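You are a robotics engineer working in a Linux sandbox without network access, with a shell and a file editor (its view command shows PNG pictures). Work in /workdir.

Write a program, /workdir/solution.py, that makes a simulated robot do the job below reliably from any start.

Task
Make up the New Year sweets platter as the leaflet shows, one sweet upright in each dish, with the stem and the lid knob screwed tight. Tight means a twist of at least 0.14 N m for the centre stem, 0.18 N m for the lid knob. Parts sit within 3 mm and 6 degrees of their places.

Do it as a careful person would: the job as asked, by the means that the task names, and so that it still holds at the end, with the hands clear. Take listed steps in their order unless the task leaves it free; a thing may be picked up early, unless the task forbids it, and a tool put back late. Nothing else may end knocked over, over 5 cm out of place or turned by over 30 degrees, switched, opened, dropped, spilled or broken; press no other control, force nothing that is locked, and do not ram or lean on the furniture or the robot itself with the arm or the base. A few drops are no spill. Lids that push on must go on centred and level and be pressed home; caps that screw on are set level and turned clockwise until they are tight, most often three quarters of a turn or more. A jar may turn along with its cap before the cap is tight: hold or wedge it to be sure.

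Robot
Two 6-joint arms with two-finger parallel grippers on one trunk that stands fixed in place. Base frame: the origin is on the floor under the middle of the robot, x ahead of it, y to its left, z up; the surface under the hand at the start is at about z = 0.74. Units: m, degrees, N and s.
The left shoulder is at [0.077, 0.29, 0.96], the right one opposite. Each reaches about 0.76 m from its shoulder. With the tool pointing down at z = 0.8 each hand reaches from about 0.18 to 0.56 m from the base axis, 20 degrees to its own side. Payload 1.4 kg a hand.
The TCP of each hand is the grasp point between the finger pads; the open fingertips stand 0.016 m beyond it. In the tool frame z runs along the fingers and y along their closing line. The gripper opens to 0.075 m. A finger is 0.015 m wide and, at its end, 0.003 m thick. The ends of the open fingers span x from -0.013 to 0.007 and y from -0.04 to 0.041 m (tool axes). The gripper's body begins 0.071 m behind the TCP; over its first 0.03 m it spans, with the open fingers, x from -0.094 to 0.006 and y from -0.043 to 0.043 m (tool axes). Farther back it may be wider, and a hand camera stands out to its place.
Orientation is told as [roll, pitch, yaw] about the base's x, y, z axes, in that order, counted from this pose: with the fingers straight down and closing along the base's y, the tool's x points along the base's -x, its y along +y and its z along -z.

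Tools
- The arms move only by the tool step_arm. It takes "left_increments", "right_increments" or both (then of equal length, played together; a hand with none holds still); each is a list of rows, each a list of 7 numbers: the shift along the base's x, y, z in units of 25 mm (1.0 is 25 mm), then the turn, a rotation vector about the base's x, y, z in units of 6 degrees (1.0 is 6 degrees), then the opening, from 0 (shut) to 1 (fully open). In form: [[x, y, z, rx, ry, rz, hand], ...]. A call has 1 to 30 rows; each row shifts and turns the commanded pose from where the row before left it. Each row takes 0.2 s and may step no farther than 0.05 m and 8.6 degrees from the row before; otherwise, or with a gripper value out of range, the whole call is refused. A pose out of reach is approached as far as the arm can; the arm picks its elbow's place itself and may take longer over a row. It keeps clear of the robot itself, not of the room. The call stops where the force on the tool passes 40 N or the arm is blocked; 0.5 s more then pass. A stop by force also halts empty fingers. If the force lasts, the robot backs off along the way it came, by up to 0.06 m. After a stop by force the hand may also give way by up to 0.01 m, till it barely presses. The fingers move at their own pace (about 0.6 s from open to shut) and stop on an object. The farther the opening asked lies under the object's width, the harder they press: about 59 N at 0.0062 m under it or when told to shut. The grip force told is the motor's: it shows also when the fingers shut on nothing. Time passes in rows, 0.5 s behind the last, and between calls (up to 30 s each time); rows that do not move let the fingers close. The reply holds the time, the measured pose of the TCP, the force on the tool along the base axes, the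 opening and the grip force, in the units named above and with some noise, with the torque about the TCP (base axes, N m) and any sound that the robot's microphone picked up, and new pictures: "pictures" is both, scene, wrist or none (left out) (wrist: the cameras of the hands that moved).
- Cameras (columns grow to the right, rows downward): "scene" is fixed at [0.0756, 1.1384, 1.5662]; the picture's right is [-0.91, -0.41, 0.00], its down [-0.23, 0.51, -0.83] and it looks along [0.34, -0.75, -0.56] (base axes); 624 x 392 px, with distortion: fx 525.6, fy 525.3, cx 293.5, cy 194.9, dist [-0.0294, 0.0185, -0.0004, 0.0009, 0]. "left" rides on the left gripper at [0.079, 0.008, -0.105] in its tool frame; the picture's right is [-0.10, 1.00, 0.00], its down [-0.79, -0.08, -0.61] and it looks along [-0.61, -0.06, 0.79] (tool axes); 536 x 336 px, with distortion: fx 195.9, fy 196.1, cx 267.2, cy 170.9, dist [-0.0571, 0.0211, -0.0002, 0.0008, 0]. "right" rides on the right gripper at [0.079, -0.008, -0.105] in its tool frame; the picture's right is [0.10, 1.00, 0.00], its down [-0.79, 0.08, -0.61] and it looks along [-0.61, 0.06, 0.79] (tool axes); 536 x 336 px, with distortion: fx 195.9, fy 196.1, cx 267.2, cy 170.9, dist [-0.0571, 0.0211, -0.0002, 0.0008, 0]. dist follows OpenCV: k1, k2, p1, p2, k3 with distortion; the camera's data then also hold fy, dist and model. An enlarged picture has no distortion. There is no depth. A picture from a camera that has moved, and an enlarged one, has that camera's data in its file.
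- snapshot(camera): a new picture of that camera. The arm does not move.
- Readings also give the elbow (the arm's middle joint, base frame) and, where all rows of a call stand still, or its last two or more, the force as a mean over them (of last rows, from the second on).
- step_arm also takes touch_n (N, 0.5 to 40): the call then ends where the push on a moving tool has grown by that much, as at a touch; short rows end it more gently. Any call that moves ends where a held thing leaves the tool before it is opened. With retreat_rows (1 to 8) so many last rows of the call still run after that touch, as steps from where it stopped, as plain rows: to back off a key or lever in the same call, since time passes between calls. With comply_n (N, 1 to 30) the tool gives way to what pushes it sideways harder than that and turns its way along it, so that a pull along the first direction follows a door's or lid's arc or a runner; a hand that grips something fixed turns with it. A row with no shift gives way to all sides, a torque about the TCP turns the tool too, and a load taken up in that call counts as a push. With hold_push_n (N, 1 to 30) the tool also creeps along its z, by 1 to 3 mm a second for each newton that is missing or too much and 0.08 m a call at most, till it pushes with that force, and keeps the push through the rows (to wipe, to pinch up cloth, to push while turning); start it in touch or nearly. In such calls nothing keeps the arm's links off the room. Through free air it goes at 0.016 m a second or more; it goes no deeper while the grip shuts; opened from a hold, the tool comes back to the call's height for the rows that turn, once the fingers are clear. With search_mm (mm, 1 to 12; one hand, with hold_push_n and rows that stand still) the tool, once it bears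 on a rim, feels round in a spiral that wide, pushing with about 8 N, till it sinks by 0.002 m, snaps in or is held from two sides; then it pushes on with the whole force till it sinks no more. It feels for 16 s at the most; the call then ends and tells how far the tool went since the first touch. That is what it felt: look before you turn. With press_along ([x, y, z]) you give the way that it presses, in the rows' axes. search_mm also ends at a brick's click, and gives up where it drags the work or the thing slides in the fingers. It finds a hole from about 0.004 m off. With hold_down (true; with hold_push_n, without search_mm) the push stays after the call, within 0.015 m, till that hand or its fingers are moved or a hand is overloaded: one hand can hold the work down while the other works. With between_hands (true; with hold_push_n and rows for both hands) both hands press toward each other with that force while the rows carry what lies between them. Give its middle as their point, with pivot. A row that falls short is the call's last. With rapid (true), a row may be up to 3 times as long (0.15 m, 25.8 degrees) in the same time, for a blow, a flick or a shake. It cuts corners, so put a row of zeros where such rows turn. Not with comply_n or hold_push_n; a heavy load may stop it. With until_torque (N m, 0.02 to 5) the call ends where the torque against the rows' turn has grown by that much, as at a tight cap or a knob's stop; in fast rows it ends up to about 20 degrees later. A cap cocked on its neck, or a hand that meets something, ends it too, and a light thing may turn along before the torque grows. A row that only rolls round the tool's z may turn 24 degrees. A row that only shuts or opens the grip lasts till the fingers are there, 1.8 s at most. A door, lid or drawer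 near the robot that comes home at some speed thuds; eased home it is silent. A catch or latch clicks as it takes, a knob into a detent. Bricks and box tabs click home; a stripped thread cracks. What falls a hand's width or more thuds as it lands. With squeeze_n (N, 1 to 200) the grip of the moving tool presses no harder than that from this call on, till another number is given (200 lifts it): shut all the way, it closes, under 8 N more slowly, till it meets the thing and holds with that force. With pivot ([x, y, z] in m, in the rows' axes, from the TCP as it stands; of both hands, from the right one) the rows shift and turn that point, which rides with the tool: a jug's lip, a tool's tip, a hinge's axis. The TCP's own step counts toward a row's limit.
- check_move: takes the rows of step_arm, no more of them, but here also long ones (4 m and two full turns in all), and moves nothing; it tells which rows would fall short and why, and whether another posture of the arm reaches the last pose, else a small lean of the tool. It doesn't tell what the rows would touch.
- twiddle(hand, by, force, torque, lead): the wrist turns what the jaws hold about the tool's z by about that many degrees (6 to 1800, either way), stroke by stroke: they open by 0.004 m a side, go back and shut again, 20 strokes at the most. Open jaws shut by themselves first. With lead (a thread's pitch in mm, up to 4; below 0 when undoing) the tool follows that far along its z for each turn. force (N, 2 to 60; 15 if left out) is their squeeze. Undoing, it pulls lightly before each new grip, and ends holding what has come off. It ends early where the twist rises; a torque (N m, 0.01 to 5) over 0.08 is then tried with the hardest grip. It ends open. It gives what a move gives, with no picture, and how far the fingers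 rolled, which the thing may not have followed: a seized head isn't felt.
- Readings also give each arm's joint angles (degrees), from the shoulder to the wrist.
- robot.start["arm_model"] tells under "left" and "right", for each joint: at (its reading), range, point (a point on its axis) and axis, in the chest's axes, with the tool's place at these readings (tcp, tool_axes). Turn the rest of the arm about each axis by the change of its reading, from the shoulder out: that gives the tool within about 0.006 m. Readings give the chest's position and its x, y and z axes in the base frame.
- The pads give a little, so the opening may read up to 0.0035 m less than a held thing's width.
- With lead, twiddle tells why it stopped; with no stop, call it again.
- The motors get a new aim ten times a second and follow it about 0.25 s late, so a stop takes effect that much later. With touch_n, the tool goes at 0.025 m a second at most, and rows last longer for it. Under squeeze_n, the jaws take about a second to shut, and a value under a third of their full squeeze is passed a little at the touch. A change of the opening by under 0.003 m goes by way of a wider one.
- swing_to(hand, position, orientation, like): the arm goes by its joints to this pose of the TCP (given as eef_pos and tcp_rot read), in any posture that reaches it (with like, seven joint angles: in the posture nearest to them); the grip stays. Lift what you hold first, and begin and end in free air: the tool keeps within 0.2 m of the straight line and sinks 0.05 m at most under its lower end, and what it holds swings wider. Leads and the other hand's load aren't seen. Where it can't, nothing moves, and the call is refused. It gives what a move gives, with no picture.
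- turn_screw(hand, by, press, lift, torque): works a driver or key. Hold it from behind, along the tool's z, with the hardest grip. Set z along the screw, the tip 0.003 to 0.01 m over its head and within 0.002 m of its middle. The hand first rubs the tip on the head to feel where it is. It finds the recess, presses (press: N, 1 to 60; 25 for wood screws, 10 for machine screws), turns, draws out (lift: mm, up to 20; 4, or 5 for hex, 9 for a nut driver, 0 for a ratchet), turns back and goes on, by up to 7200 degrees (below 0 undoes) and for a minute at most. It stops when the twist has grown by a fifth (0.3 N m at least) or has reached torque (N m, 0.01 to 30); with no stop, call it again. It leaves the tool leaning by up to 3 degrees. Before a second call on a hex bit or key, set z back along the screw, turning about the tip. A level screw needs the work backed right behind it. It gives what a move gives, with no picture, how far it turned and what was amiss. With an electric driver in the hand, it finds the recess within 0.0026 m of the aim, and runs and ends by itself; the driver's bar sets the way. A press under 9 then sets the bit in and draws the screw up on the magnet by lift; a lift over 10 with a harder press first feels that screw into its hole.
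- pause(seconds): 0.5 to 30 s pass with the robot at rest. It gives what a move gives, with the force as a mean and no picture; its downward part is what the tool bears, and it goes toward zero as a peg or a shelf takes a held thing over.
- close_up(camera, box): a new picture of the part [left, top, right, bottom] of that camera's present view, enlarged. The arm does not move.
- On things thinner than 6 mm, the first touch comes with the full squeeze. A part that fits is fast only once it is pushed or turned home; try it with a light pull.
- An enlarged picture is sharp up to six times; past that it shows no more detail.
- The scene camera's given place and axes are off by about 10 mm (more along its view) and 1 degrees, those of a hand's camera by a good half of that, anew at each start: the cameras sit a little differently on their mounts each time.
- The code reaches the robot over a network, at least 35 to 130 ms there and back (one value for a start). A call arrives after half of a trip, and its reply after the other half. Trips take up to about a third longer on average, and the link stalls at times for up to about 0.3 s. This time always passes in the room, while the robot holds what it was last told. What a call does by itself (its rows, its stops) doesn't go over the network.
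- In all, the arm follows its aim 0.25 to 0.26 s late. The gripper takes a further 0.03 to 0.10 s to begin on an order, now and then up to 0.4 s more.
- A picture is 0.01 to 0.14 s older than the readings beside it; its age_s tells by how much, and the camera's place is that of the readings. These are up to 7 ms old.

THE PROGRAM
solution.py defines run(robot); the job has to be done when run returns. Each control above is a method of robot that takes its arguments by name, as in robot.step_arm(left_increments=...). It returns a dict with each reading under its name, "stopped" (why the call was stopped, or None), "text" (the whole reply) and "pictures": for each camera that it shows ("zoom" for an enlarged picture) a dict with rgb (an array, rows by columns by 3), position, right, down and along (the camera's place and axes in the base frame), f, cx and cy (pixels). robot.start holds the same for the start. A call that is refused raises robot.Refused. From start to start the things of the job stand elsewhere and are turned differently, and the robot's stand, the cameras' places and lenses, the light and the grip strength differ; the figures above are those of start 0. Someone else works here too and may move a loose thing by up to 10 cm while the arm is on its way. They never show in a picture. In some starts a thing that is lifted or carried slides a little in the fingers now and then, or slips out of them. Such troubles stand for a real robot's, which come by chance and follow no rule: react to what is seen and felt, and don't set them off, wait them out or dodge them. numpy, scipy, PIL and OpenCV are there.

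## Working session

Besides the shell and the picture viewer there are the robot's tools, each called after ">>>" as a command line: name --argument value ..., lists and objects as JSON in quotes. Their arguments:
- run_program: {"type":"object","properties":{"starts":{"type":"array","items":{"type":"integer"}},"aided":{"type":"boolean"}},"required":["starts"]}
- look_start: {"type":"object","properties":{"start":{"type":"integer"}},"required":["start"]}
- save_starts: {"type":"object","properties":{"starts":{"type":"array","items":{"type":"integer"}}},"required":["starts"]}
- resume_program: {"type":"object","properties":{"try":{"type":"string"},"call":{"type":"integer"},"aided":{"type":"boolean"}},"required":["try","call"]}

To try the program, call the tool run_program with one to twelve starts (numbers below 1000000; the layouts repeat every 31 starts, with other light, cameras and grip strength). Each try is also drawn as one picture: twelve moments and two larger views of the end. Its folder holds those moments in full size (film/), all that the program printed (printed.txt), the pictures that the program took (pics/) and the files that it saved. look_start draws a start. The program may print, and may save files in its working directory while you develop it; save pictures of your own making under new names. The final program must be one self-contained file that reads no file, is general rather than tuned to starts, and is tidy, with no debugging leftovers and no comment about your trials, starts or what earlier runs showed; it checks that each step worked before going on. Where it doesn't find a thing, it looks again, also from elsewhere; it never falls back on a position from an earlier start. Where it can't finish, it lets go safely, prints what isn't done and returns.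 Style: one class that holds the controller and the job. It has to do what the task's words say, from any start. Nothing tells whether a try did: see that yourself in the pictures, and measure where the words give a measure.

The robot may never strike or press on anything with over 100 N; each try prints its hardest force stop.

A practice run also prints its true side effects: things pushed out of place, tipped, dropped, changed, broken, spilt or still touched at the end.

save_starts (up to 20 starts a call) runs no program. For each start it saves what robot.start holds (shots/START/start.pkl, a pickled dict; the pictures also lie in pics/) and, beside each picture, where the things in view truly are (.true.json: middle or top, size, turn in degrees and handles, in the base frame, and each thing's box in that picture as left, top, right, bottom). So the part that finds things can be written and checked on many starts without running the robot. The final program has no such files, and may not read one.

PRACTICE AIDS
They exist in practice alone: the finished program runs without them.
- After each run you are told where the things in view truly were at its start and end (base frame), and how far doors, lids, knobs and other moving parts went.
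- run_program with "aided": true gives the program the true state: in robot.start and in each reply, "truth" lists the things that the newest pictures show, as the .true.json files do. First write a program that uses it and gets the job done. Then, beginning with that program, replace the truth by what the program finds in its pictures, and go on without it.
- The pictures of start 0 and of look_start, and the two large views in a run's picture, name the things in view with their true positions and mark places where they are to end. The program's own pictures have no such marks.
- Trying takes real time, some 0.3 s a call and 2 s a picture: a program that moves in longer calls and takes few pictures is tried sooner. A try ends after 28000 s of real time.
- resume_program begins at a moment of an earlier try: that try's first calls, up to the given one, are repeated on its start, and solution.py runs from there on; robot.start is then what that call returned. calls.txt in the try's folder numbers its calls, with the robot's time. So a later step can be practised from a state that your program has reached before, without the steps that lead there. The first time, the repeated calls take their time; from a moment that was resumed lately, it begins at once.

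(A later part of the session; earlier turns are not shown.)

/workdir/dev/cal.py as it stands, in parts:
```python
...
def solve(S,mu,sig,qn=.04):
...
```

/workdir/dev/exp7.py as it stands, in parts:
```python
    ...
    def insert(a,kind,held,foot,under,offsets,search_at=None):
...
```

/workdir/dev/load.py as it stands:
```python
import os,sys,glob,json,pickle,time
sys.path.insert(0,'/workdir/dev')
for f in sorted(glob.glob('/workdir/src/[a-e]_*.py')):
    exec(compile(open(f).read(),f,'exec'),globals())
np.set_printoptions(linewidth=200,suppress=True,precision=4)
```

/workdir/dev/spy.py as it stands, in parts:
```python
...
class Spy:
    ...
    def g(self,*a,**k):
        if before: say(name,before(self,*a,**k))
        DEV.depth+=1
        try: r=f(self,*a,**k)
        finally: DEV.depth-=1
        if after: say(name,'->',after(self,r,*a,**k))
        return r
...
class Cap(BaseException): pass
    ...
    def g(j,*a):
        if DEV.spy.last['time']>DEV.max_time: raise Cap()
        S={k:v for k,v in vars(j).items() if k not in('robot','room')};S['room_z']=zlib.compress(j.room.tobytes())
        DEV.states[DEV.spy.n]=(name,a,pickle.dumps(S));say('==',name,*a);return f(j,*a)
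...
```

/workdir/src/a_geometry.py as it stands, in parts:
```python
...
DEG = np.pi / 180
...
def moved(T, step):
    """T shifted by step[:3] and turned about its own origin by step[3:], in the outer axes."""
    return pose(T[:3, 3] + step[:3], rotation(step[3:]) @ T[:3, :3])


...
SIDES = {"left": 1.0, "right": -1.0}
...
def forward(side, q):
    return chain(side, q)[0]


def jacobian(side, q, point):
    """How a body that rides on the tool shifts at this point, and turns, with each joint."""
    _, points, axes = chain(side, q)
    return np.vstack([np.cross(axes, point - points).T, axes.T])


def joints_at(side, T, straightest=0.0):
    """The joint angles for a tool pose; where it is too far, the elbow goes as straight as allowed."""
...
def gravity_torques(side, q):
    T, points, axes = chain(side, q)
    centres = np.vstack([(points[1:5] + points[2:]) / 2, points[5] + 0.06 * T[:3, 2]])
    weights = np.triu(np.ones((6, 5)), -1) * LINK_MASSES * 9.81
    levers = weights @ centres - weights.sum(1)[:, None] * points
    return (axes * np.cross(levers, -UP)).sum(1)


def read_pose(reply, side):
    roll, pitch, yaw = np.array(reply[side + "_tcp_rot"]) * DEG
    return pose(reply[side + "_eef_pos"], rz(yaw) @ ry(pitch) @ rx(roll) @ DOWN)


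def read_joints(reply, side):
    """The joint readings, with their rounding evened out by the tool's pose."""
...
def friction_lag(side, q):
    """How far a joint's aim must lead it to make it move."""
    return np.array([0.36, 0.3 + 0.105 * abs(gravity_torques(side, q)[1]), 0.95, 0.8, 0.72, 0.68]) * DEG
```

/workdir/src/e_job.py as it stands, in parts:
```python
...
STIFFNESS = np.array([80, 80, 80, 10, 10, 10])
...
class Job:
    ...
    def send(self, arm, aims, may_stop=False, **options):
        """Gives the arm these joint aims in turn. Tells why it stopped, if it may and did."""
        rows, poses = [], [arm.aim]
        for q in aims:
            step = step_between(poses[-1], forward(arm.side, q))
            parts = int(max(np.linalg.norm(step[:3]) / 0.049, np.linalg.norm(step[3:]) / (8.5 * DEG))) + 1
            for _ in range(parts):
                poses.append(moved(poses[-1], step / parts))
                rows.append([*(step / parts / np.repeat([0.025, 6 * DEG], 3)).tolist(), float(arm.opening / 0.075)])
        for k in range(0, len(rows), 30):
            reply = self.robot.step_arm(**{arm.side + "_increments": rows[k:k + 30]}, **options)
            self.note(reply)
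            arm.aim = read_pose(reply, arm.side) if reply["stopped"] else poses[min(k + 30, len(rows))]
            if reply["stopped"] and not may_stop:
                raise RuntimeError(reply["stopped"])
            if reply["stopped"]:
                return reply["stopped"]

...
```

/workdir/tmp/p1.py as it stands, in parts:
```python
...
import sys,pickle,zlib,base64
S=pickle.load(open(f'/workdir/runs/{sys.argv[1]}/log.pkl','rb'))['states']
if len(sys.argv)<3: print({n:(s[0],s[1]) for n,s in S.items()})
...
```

>>> run_program --starts '[3,12,17]' --aided true

```text
start 3: the program ran to its end; ended at 213 s after 78 calls; force stops 0; side effects: none; picture: runs/018_start3/film.png
truly, at the start (base frame, m): round platter middle [0.447, -0.031, 0.752], turned -91.0 degrees; cream petal dish middle [0.302, 0.204, 0.752], turned 179.0 degrees; jelly cup middle [0.261, 0.049, 0.756], turned -29.0 degrees; green petal dish middle [0.285, 0.341, 0.752], turned 166.0 degrees; chocolate ingot middle [0.248, -0.042, 0.755], turned -91.0 degrees; cream petal dish middle [0.447, 0.21, 0.752], turned 90.0 degrees; jelly cup middle [0.261, -0.178, 0.756], turned -152.0 degrees; green petal dish middle [0.418, 0.355, 0.752], turned 90.0 degrees; chocolate ingot middle [0.333, -0.544, 0.755], turned -76.0 degrees; cream petal dish middle [0.555, 0.175, 0.752], turned 90.0 degrees; jelly cup middle [0.28, -0.272, 0.756], turned -127.0 degrees; green petal dish middle [0.575, 0.365, 0.752], turned 139.0 degrees; chocolate ingot middle [0.294, -0.358, 0.755], turned 21.0 degrees; platter lid middle [0.465, -0.365, 0.766], turned -90.0 degrees; centre stem middle [0.679, -0.304, 0.774], turned 123.0 degrees; lid knob middle [0.304, -0.416, 0.753], turned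 174.0 degrees
truly, at the end (base frame, m): round platter middle [0.447, -0.031, 0.752], turned -91.0 degrees; cream petal dish middle [0.302, 0.204, 0.752], turned 179.0 degrees; jelly cup middle [0.261, 0.049, 0.756], turned -29.0 degrees; green petal dish middle [0.285, 0.341, 0.752], turned 166.0 degrees; chocolate ingot middle [0.248, -0.042, 0.755], turned -91.0 degrees; cream petal dish middle [0.447, 0.21, 0.752], turned 90.0 degrees; jelly cup middle [0.261, -0.178, 0.756], turned -152.0 degrees; green petal dish middle [0.418, 0.355, 0.752], turned 90.0 degrees; chocolate ingot middle [0.333, -0.544, 0.755], turned -76.0 degrees; cream petal dish middle [0.555, 0.175, 0.752], turned 90.0 degrees; jelly cup middle [0.28, -0.272, 0.756], turned -127.0 degrees; green petal dish middle [0.575, 0.365, 0.752], turned 139.0 degrees; chocolate ingot middle [0.294, -0.358, 0.755], turned 21.0 degrees; platter lid middle [0.465, -0.365, 0.766], turned -90.0 degrees; lid knob middle [0.304, -0.416, 0.753], turned 174.0 degrees; leaflet middle [0.694, -0.04, 0.873], turned -90.0 degrees

start 12: the program ran to its end; ended at 210 s after 78 calls; force stops 0; side effects: none; picture: runs/018_start12/film.png
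truly, at the start (base frame, m): round platter middle [0.485, 0.024, 0.752], turned -88.0 degrees; cream petal dish middle [0.304, 0.271, 0.752], turned -80.0 degrees; jelly cup middle [0.307, 0.114, 0.756], turned -2.0 degrees; green petal dish middle [0.358, 0.44, 0.752], turned -178.0 degrees; chocolate ingot middle [0.313, -0.137, 0.755], turned -73.0 degrees; cream petal dish middle [0.457, 0.231, 0.752], turned -69.0 degrees; jelly cup middle [0.32, 0.017, 0.756], turned 3.0 degrees; green petal dish middle [0.509, 0.395, 0.752], turned -103.0 degrees; chocolate ingot middle [0.515, -0.175, 0.755], turned -122.0 degrees; cream petal dish middle [0.605, 0.225, 0.752], turned 90.0 degrees; jelly cup middle [0.294, -0.251, 0.756], turned 59.0 degrees; green petal dish middle [0.7, 0.416, 0.752], turned 86.0 degrees; chocolate ingot middle [0.276, -0.327, 0.755], turned 118.0 degrees; platter lid middle [0.544, -0.369, 0.766], turned -2.0 degrees; centre stem middle [0.45, -0.213, 0.774], turned -143.0 degrees; lid knob middle [0.352, -0.391, 0.753], turned 128.0 degrees
truly, at the end (base frame, m): round platter middle [0.485, 0.024, 0.752], turned -88.0 degrees; cream petal dish middle [0.304, 0.271, 0.752], turned -80.0 degrees; jelly cup middle [0.307, 0.114, 0.756], turned -2.0 degrees; green petal dish middle [0.358, 0.44, 0.752], turned -178.0 degrees; chocolate ingot middle [0.313, -0.137, 0.755], turned -73.0 degrees; cream petal dish middle [0.457, 0.231, 0.752], turned -69.0 degrees; jelly cup middle [0.32, 0.017, 0.756], turned 3.0 degrees; green petal dish middle [0.509, 0.395, 0.752], turned -103.0 degrees; chocolate ingot middle [0.515, -0.175, 0.755], turned -122.0 degrees; cream petal dish middle [0.605, 0.225, 0.752], turned 90.0 degrees; jelly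 cup middle [0.294, -0.251, 0.756], turned 59.0 degrees; green petal dish middle [0.7, 0.416, 0.752], turned 86.0 degrees; chocolate ingot middle [0.276, -0.327, 0.755], turned 118.0 degrees; platter lid middle [0.544, -0.369, 0.766], turned -2.0 degrees; centre stem middle [0.45, -0.213, 0.774], turned -143.0 degrees; lid knob middle [0.352, -0.391, 0.753], turned 128.0 degrees

start 17: the program ran to its end; ended at 208 s after 78 calls; force stops 0; side effects: none; picture: runs/018_start17/film.png
truly, at the start (base frame, m): round platter middle [0.539, 0.094, 0.752], turned -96.0 degrees; cream petal dish middle [0.402, 0.3, 0.752], turned 177.0 degrees; jelly cup middle [0.532, 0.453, 0.756], turned 28.0 degrees; green petal dish middle [0.418, 0.43, 0.752], turned -119.0 degrees; chocolate ingot middle [0.359, 0.065, 0.755], turned -44.0 degrees; cream petal dish middle [0.55, 0.321, 0.752], turned 96.0 degrees; jelly cup middle [0.353, -0.014, 0.756], turned 60.0 degrees; green petal dish middle [0.517, 0.573, 0.752], turned 155.0 degrees; chocolate ingot middle [0.52, -0.082, 0.755], turned -17.0 degrees; cream petal dish middle [0.655, 0.325, 0.752], turned 90.0 degrees; jelly cup middle [0.605, -0.083, 0.756], turned -127.0 degrees; green petal dish middle [0.735, 0.542, 0.752], turned -136.0 degrees; chocolate ingot middle [0.388, -0.204, 0.755], turned -156.0 degrees; platter lid middle [0.583, -0.339, 0.766], turned 3.0 degrees; centre stem middle [0.676, -0.144, 0.774], turned 52.0 degrees; lid knob middle [0.418, -0.366, 0.753], turned -41.0 degrees
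truly, at the end (base frame, m): round platter middle [0.539, 0.094, 0.752], turned -96.0 degrees; cream petal dish middle [0.402, 0.3, 0.752], turned 177.0 degrees; jelly cup middle [0.532, 0.453, 0.756], turned 28.0 degrees; green petal dish middle [0.418, 0.43, 0.752], turned -119.0 degrees; chocolate ingot middle [0.359, 0.065, 0.755], turned -44.0 degrees; cream petal dish middle [0.55, 0.321, 0.752], turned 96.0 degrees; jelly cup middle [0.353, -0.014, 0.756], turned 60.0 degrees; green petal dish middle [0.517, 0.573, 0.752], turned 155.0 degrees; chocolate ingot middle [0.52, -0.082, 0.755], turned -17.0 degrees; cream petal dish middle [0.655, 0.325, 0.752], turned 90.0 degrees; jelly cup middle [0.605, -0.083, 0.756], turned -127.0 degrees; green petal dish middle [0.735, 0.542, 0.752], turned -136.0 degrees; chocolate ingot middle [0.388, -0.204, 0.755], turned -156.0 degrees; platter lid middle [0.583, -0.339, 0.766], turned 3.0 degrees; centre stem middle [0.676, -0.144, 0.774], turned 52.0 degrees; lid knob middle [0.418, -0.366, 0.753], turned -41.0 degrees
```

```bash
cd /workdir; for s in 3 12 17; do cut -c12-260 runs/018_start$s/out.txt; done
```

```text
  before half [[0.35, 1.53, 0.87, 1.01, 0.7, 0.66], [0.34, 1.55, 0.59, 1.29, 0.6, 0.65]] mid [-0.05 -0.23 -0.21  0.47  0.12  0.12]
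  time: 19.7 | left_eef_pos: [0.2511, 0.3358, 0.9564] | left_tcp_rot: [0.5, -9.1, 10.2] | left_ft_force: [1.6, -0.7, 0.6] | left_ft_torque: [0.0, 0.04, 0.08] | left_grip_width: 0.0749 | left_grip_force: 0.1 | left_jo [-0.6  -0.05 -1.16 -1.15 -0.88 -
  after  half [[0.37, 1.16, 1.22, 1.0, 0.84, 0.66], [0.33, 1.21, 1.08, 1.08, 0.61, 0.7]] mid [-0.01 -0.32  0.08 -0.12 -0.04 -0.1 ]
  model [0.36 1.31 0.95 0.8  0.72 0.68]
  right fast mean [-0.2   0.58 -0.47 -0.29  0.   -0.45] sd [0.052 0.086 0.074 0.242 0.093 0.043] first [-0.11  0.07 -0.16  0.02  0.04 -0.04] j4 [-0.27 -0.16 -0.01 -0.41 -0.74 -0.48 -0.38 -0.09 -0.01]
  right ramp mean [-0.13  0.59 -0.22 -0.1   0.02 -0.41] sd [0.033 0.08  0.051 0.219 0.073 0.012] first [-0.05  0.06 -0.12 -0.1   0.07 -0.01] j4 [-0.2  -0.32 -0.29 -0.33 -0.07  0.03 -0.16 -0.05  0.37]
  right keep mean [-0.02  0.75 -0.28  0.24  0.28 -0.4 ] sd [0.061 0.104 0.011 0.152 0.078 0.009] first [ 0.04  0.01  0.04 -0.1  -0.05  0.  ] j4 [0.14 0.11 0.2  0.28 0.38 0.4  0.07 0.48 0.05]
  before half [[0.38, 1.35, 0.89, 0.65, 0.74, 0.63], [0.38, 1.55, 0.66, 0.66, 0.65, 0.7]] mid [ 0.06 -0.29 -0.02 -0.1   0.14  0.21]
  time: 126.6 | left_eef_pos: [0.4382, 0.0259, 0.893] | left_tcp_rot: [-1.3, -12.0, -36.5] | left_ft_force: [2.7, -1.3, 1.0] | left_ft_torque: [-0.02, -0.01, -0.1] | left_grip_width: 0.0242 | left_grip_force: 0.1 | l [-0.51 -0.12 -0.99 -0.97 -0.9  -
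  after  half [[0.44, 1.72, 0.5, 1.0, 0.82, 0.7], [0.45, 1.49, 0.75, 0.9, 0.82, 0.81]] mid [ 0.   -0.09 -0.43  0.2  -0.03 -0.07]
  model [0.36 1.49 0.95 0.8  0.72 0.68]
  left fast mean [-0.    0.4   0.44 -0.35 -0.07 -0.37] sd [0.033 0.191 0.084 0.124 0.061 0.025] first [-0.02  0.15 -0.71  0.35  0.07 -0.12] j4 [-0.   -0.43 -0.54 -0.24 -0.1  -0.38 -0.43 -0.34 -0.35]
  left ramp mean [ 0.12  0.28  0.87 -0.27  0.13 -0.17] sd [0.062 0.135 0.106 0.198 0.071 0.082] first [-0.08 -0.15 -0.19 -0.1  -0.08 -0.13] j4 [-0.37  0.14 -0.18 -0.25 -0.34 -0.4  -0.14 -0.52 -0.46]
  left keep mean [ 0.41  0.36  1.03 -0.13  0.41 -0.02] sd [0.063 0.125 0.049 0.189 0.099 0.035] first [-0.03 -0.04 -0.06 -0.05  0.01 -0.06] j4 [-0.18 -0.24 -0.06  0.22 -0.14 -0.12 -0.5  -0.16 -0.04]
  end; cpu 1
  before half [[0.35, 1.4, 1.02, 0.66, 0.7, 0.65], [0.3, 1.56, 0.71, 0.9, 0.74, 0.63]] mid [-0.16 -0.21 -0.04  0.09  0.03  0.16]
  time: 17.6 | left_eef_pos: [0.2517, 0.3364, 0.9578] | left_tcp_rot: [-0.2, -9.4, 9.6] | left_ft_force: [0.3, 0.2, -0.3] | left_ft_torque: [-0.07, -0.03, -0.04] | left_grip_width: 0.0746 | left_grip_force: 0.1 | lef [-0.42 -0.05 -0.77 -1.06 -0.69 -
  after  half [[0.41, 1.49, 0.7, 0.91, 0.93, 0.67], [0.25, 1.36, 1.1, 0.65, 0.59, 0.54]] mid [-0.03 -0.17 -0.18  0.04 -0.05 -0.04]
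  model [0.36 1.31 0.95 0.8  0.72 0.68]
  right fast mean [-0.12  0.5  -0.26 -0.08  0.   -0.31] sd [0.033 0.069 0.04  0.084 0.089 0.008] first [-0.03 -0.03 -0.08 -0.07 -0.1  -0.01] j4 [-0.15 -0.06 -0.11 -0.23 -0.14 -0.1   0.03  0.05 -0.1 ]
  right ramp mean [-0.09  0.61 -0.16 -0.07  0.04 -0.29] sd [0.042 0.167 0.013 0.184 0.084 0.012] first [ 0.   -0.14 -0.03  0.15 -0.05 -0.  ] j4 [ 0.08 -0.24 -0.33 -0.24 -0.1   0.26  0.02 -0.05  0.1 ]
  right keep mean [ 0.05  0.79 -0.25  0.41  0.31 -0.26] sd [0.032 0.056 0.02  0.124 0.076 0.042] first [ 0.06  0.06 -0.01 -0.07  0.09 -0.01] j4 [0.34 0.38 0.65 0.41 0.42 0.19 0.5  0.39 0.32]
  before half [[0.32, 1.4, 0.8, 0.7, 0.53, 0.71], [0.39, 1.51, 0.66, 0.7, 0.57, 0.71]] mid [-0.07 -0.25  0.04 -0.15 -0.36 -0.21]
  time: 123.9 | left_eef_pos: [0.4382, 0.0267, 0.893] | left_tcp_rot: [-1.1, -11.8, -36.3] | left_ft_force: [2.3, -2.3, 1.6] | left_ft_torque: [-0.07, -0.07, -0.09] | left_grip_width: 0.0244 | left_grip_force: 0.0 |  [-0.52 -0.15 -0.9  -0.93 -0.67 -
  after  half [[0.34, 1.45, 1.06, 0.57, 0.62, 0.8], [0.37, 1.49, 0.95, 0.66, 0.59, 0.62]] mid [-0.   -0.18 -0.19 -0.05 -0.04 -0.05]
  model [0.36 1.49 0.95 0.8  0.72 0.68]
  left fast mean [-0.19  0.44  0.06 -0.06  0.03 -0.39] sd [0.05  0.208 0.147 0.105 0.062 0.064] first [-0.09  0.08 -0.26 -0.16 -0.08 -0.07] j4 [-0.23  0.11  0.   -0.22 -0.19  0.05 -0.1  -0.05 -0.1 ]
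  left ramp mean [ 0.01  0.32  0.37 -0.16  0.2  -0.22] sd [0.056 0.118 0.074 0.111 0.049 0.032] first [-0.1   0.49 -0.17  0.3  -0.01 -0.05] j4 [ 0.14 -0.17 -0.32 -0.16  0.07 -0.18 -0.29 -0.1  -0.13]
  left keep mean [ 0.41  0.19  0.52 -0.13  0.46 -0.08] sd [0.06  0.175 0.077 0.095 0.116 0.055] first [-0.03  0.43 -0.13  0.38  0.15 -0.11] j4 [ 0.25 -0.14 -0.02  0.01 -0.15 -0.32 -0.09 -0.17 -0.13]
  end; cpu 1
  before half [[0.51, 1.23, 1.24, 0.7, 0.76, 0.65], [0.49, 1.41, 0.98, 0.88, 0.67, 0.6]] mid [ 0.13 -0.31 -0.02 -0.04 -0.   -0.11]
  time: 20.1 | left_eef_pos: [0.2483, 0.3344, 0.9576] | left_tcp_rot: [0.4, -8.7, 10.2] | left_ft_force: [1.3, 0.4, -0.1] | left_ft_torque: [0.02, 0.04, 0.05] | left_grip_width: 0.0749 | left_grip_force: 0.1 | left_j [-0.59 -0.13 -0.96 -0.86 -0.78 -
  after  half [[0.44, 1.31, 0.85, 1.09, 0.76, 0.69], [0.36, 1.24, 0.8, 1.05, 0.55, 0.57]] mid [-0.02 -0.22 -0.01 -0.21 -0.06 -0.  ]
  model [0.36 1.31 0.95 0.8  0.72 0.68]
  right fast mean [-0.12  0.53 -0.06 -0.3   0.12 -0.3 ] sd [0.042 0.112 0.058 0.153 0.106 0.005] first [-0.08  0.13 -0.2  -0.08 -0.19 -0.22] j4 [-0.38 -0.58 -0.4  -0.3  -0.36 -0.17 -0.26 -0.03 -0.33]
  right ramp mean [-0.03  0.61  0.01 -0.14  0.12 -0.3 ] sd [0.043 0.133 0.04  0.21  0.055 0.012] first [-0.04 -0.18 -0.01  0.01  0.07  0.  ] j4 [-0.13 -0.27 -0.41 -0.32 -0.29  0.26  0.02 -0.16  0.  ]
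  right keep mean [ 0.07  0.75 -0.16  0.35  0.35 -0.29] sd [0.042 0.106 0.031 0.186 0.085 0.01 ] first [ 0.04  0.01  0.03 -0.11  0.14  0.01] j4 [0.24 0.3  0.44 0.2  0.04 0.7  0.47 0.38 0.27]
  before half [[0.35, 1.59, 0.7, 0.9, 0.85, 0.61], [0.28, 1.7, 0.4, 0.9, 0.71, 0.65]] mid [ 0.13 -0.39  0.1  -0.33  0.18  0.3 ]
  time: 123.9 | left_eef_pos: [0.4375, 0.0252, 0.8914] | left_tcp_rot: [-1.4, -11.5, -36.5] | left_ft_force: [3.2, -2.0, 0.9] | left_ft_torque: [-0.05, -0.02, -0.08] | left_grip_width: 0.0243 | left_grip_force: 0.1 [-0.42  0.42 -1.55 -0.49 -0.98 -0.
  after  half [[0.45, 1.45, 0.71, 0.79, 0.95, 0.71], [0.44, 1.5, 1.0, 0.64, 0.81, 0.53]] mid [ 0.02 -0.45  0.15 -0.28 -0.03 -0.  ]
  model [0.36 1.49 0.95 0.8  0.72 0.68]
  left fast mean [-0.12  0.15  0.82 -0.35 -0.14 -0.26] sd [0.032 0.172 0.446 0.258 0.058 0.057] first [-0.1   0.2  -0.82  0.41 -0.15 -0.13] j4 [ 0.06 -0.43  0.19 -0.19 -0.51 -0.51 -0.28 -0.35 -0.74]
  left ramp mean [ 0.05  0.23  0.83 -0.45  0.06 -0.04] sd [0.067 0.172 0.143 0.163 0.091 0.075] first [-0.09  0.22  0.26 -0.04  0.09 -0.15] j4 [-0.49 -0.67 -0.48 -0.35 -0.31 -0.7  -0.54 -0.25 -0.28]
  left keep mean [ 0.45  0.04  1.13 -0.3   0.33  0.1 ] sd [0.103 0.162 0.19  0.187 0.078 0.037] first [-0.14 -0.03 -0.24 -0.15 -0.01 -0.07] j4 [-0.45 -0.32 -0.25  0.11 -0.43 -0.43 -0.57 -0.26 -0.23]
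  end; cpu 1
```

```bash
cd /workdir
cat > tmp/m1.py <<'E'
import sys;sys.path.insert(0,'/workdir/dev')
from load import *
rows=[];per=0
for run in sorted(glob.glob('/workdir/runs/01[67]_*')):
    D=pickle.load(open(run+'/log.pkl','rb'));cmd={s:read_pose(D['start'],s) for s in SIDES};P={'left':per,'right':per+1};per+=2;ok={s:True for s in SIDES}
    for name,k,r in D['log']:
        if name!='step_arm': continue
        s='left' if 'left_increments' in k else 'right';R=np.array(k[s+'_increments']);pre=[]
        if r['stopped']: cmd[s]=read_pose(r,s);P[s]=per;per+=1;continue
        for row in R: cmd[s]=moved(cmd[s],row[:6]*np.repeat([.025,6*DEG],3));pre.append(cmd[s])
        if len(R)>4 and np.abs(R[-3:-1,:6]).max()<1e-6 and np.abs(R[-1,:6]).max()>1e-3:
            q=read_joints(r,s);a=joints_at(s,cmd[s]);d=(joints_at(s,pre[-2])-a)/friction_lag(s,q);w=r[s+'_grip_width']
            kind=None if R[-1,6]>0 else 'stem' if .021<w<.026 else 'dish' if .001<w<.005 else 'jelly' if .04<w<.046 else 'ingot' if .028<w<.036 else 'x'
            if kind!='x' and np.abs(q-a).max()<3*DEG: rows.append((s,P[s],q,a,d,kind))
kinds=['stem','dish','jelly','ingot'];A=[];b=[];js=[];sd=np.array([.06,.15,.2,.2,.1,.08])*DEG
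for s,p,q,a,d,kind in rows:
    T=forward(s,q);J=jacobian(s,q,T[:3,3]);Ji=np.linalg.inv(J);g=gravity_torques(s,q)
    for j in range(6):
        if abs(d[j])<.9: continue
        x=np.zeros(4+24+6*per)
        if kind: x[kinds.index(kind)]=-J[2,j]/STIFFNESS[j]
        x[4+j]=np.sign(d[j])*DEG;x[10+j]=np.sign(d[j])*abs(g[j])*DEG;x[16+j]=g[j]*DEG
        x[28+6*p:34+6*p]=Ji[j];A.append(x/sd[j]);b.append((q[j]-a[j]-d[j]*friction_lag(s,q)[j])/sd[j]);js.append(j)
A=np.array(A);b=np.array(b);js=np.array(js);reg=np.r_[np.ones(28)*.3,np.tile([300]*3+[60]*3,per)];w=np.ones(len(b))
for _ in range(5):
    x=np.linalg.solve(A.T@(A*w[:,None])+np.diag(reg**2),A.T@(b*w));r=b-A@x;w=1/(1+(r/2)**2)
print(len(rows),{k:sum(r[5]==k for r in rows) for k in kinds});print('weights N',dict(zip(kinds,x[:4].round(2))));print('lag0',-x[4:10].round(3),'\nlag/Nm',-x[10:16].round(3),'\nsag/Nm',x[16:22].round(3))
print('resid deg',[round(1.48*np.median(np.abs(r[js==j]))*sd[j]/DEG,3) for j in range(6)]);print('typ g',np.median([np.abs(gravity_torques(r[0],r[2])) for r in rows],0).round(2))
E
python3 tmp/m1.py; python3 - <<'E'
import pickle
L=pickle.load(open('/workdir/runs/018_start3/log.pkl','rb'))['log']
for i,l in enumerate(L):
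    if l[0]=='swing_to': print(L[i-1][2]['time'],l[2]['time'],l[2]['text'][-200:])
E
```

```text
724 {'stem': 16, 'dish': 74, 'jelly': 15, 'ingot': 5}
weights N {'stem': np.float64(0.54), 'dish': np.float64(0.41), 'jelly': np.float64(0.46), 'ingot': np.float64(0.61)}
lag0 [0.4   0.314 0.896 0.624 0.797 0.766] 
lag/Nm [-0.     0.11   0.007  0.59   0.509 -0.   ] 
sag/Nm [ 0.     0.036 -0.004  0.027 -1.872  0.   ]
resid deg [np.float64(0.064), np.float64(0.197), np.float64(0.255), np.float64(0.231), np.float64(0.104), np.float64(0.141)]
typ g [ 0.   10.17  4.78  0.32  0.05  0.  ]
18.8 19.7 ht_joint angles: [41.0, 28.6, 0.0, 94.2, 16.6, 88.5, -0.7]
right_elbow: [0.1702, -0.2039, 1.1936]
chest position: [0.0001, -0.0, 0.9601]
chest axes: [[1.0, 0.0, 0.0], [0.0, 1.0, 0.0], [0.0, 0.0, 1.0]]
125.7 126.6 _joint angles: [-9.8, -15.6, 0.0, 122.5, 63.7, 90.2, -0.1]
right_elbow: [0.0084, -0.2889, 1.2131]
chest position: [0.0001, -0.0, 0.9601]
chest axes: [[1.0, 0.0, 0.0], [0.0, 1.0, 0.0], [0.0, 0.0, 1.0]]
```

```bash
cd /workdir && wc -l src/*.py dev/*.py
```

```text
   245 src/a_geometry.py
   188 src/b_shapes.py
   200 src/c_vision.py
    94 src/d_plan.py
   768 src/e_job.py
     6 dev/build.py
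    30 dev/cal.py
     8 dev/ed.py
    16 dev/exp1.py
    49 dev/exp2.py
    16 dev/exp3.py
    28 dev/exp4.py
    50 dev/exp5.py
    61 dev/exp6.py
    83 dev/exp7.py
    22 dev/exp8.py
    26 dev/exp9.py
    40 dev/harness.py
    55 dev/kin.py
    24 dev/lib.py
     5 dev/load.py
     6 dev/mkexp.py
    59 dev/mock.py
    31 dev/mock0.py
     9 dev/mont.py
   133 dev/motion0.py
    15 dev/plot.py
    44 dev/replay.py
     5 dev/resume.py
    19 dev/resurvey.py
    30 dev/shapefit.py
   104 dev/spy.py
    19 dev/vis.py
    77 dev/vis0.py
  2565 total
```

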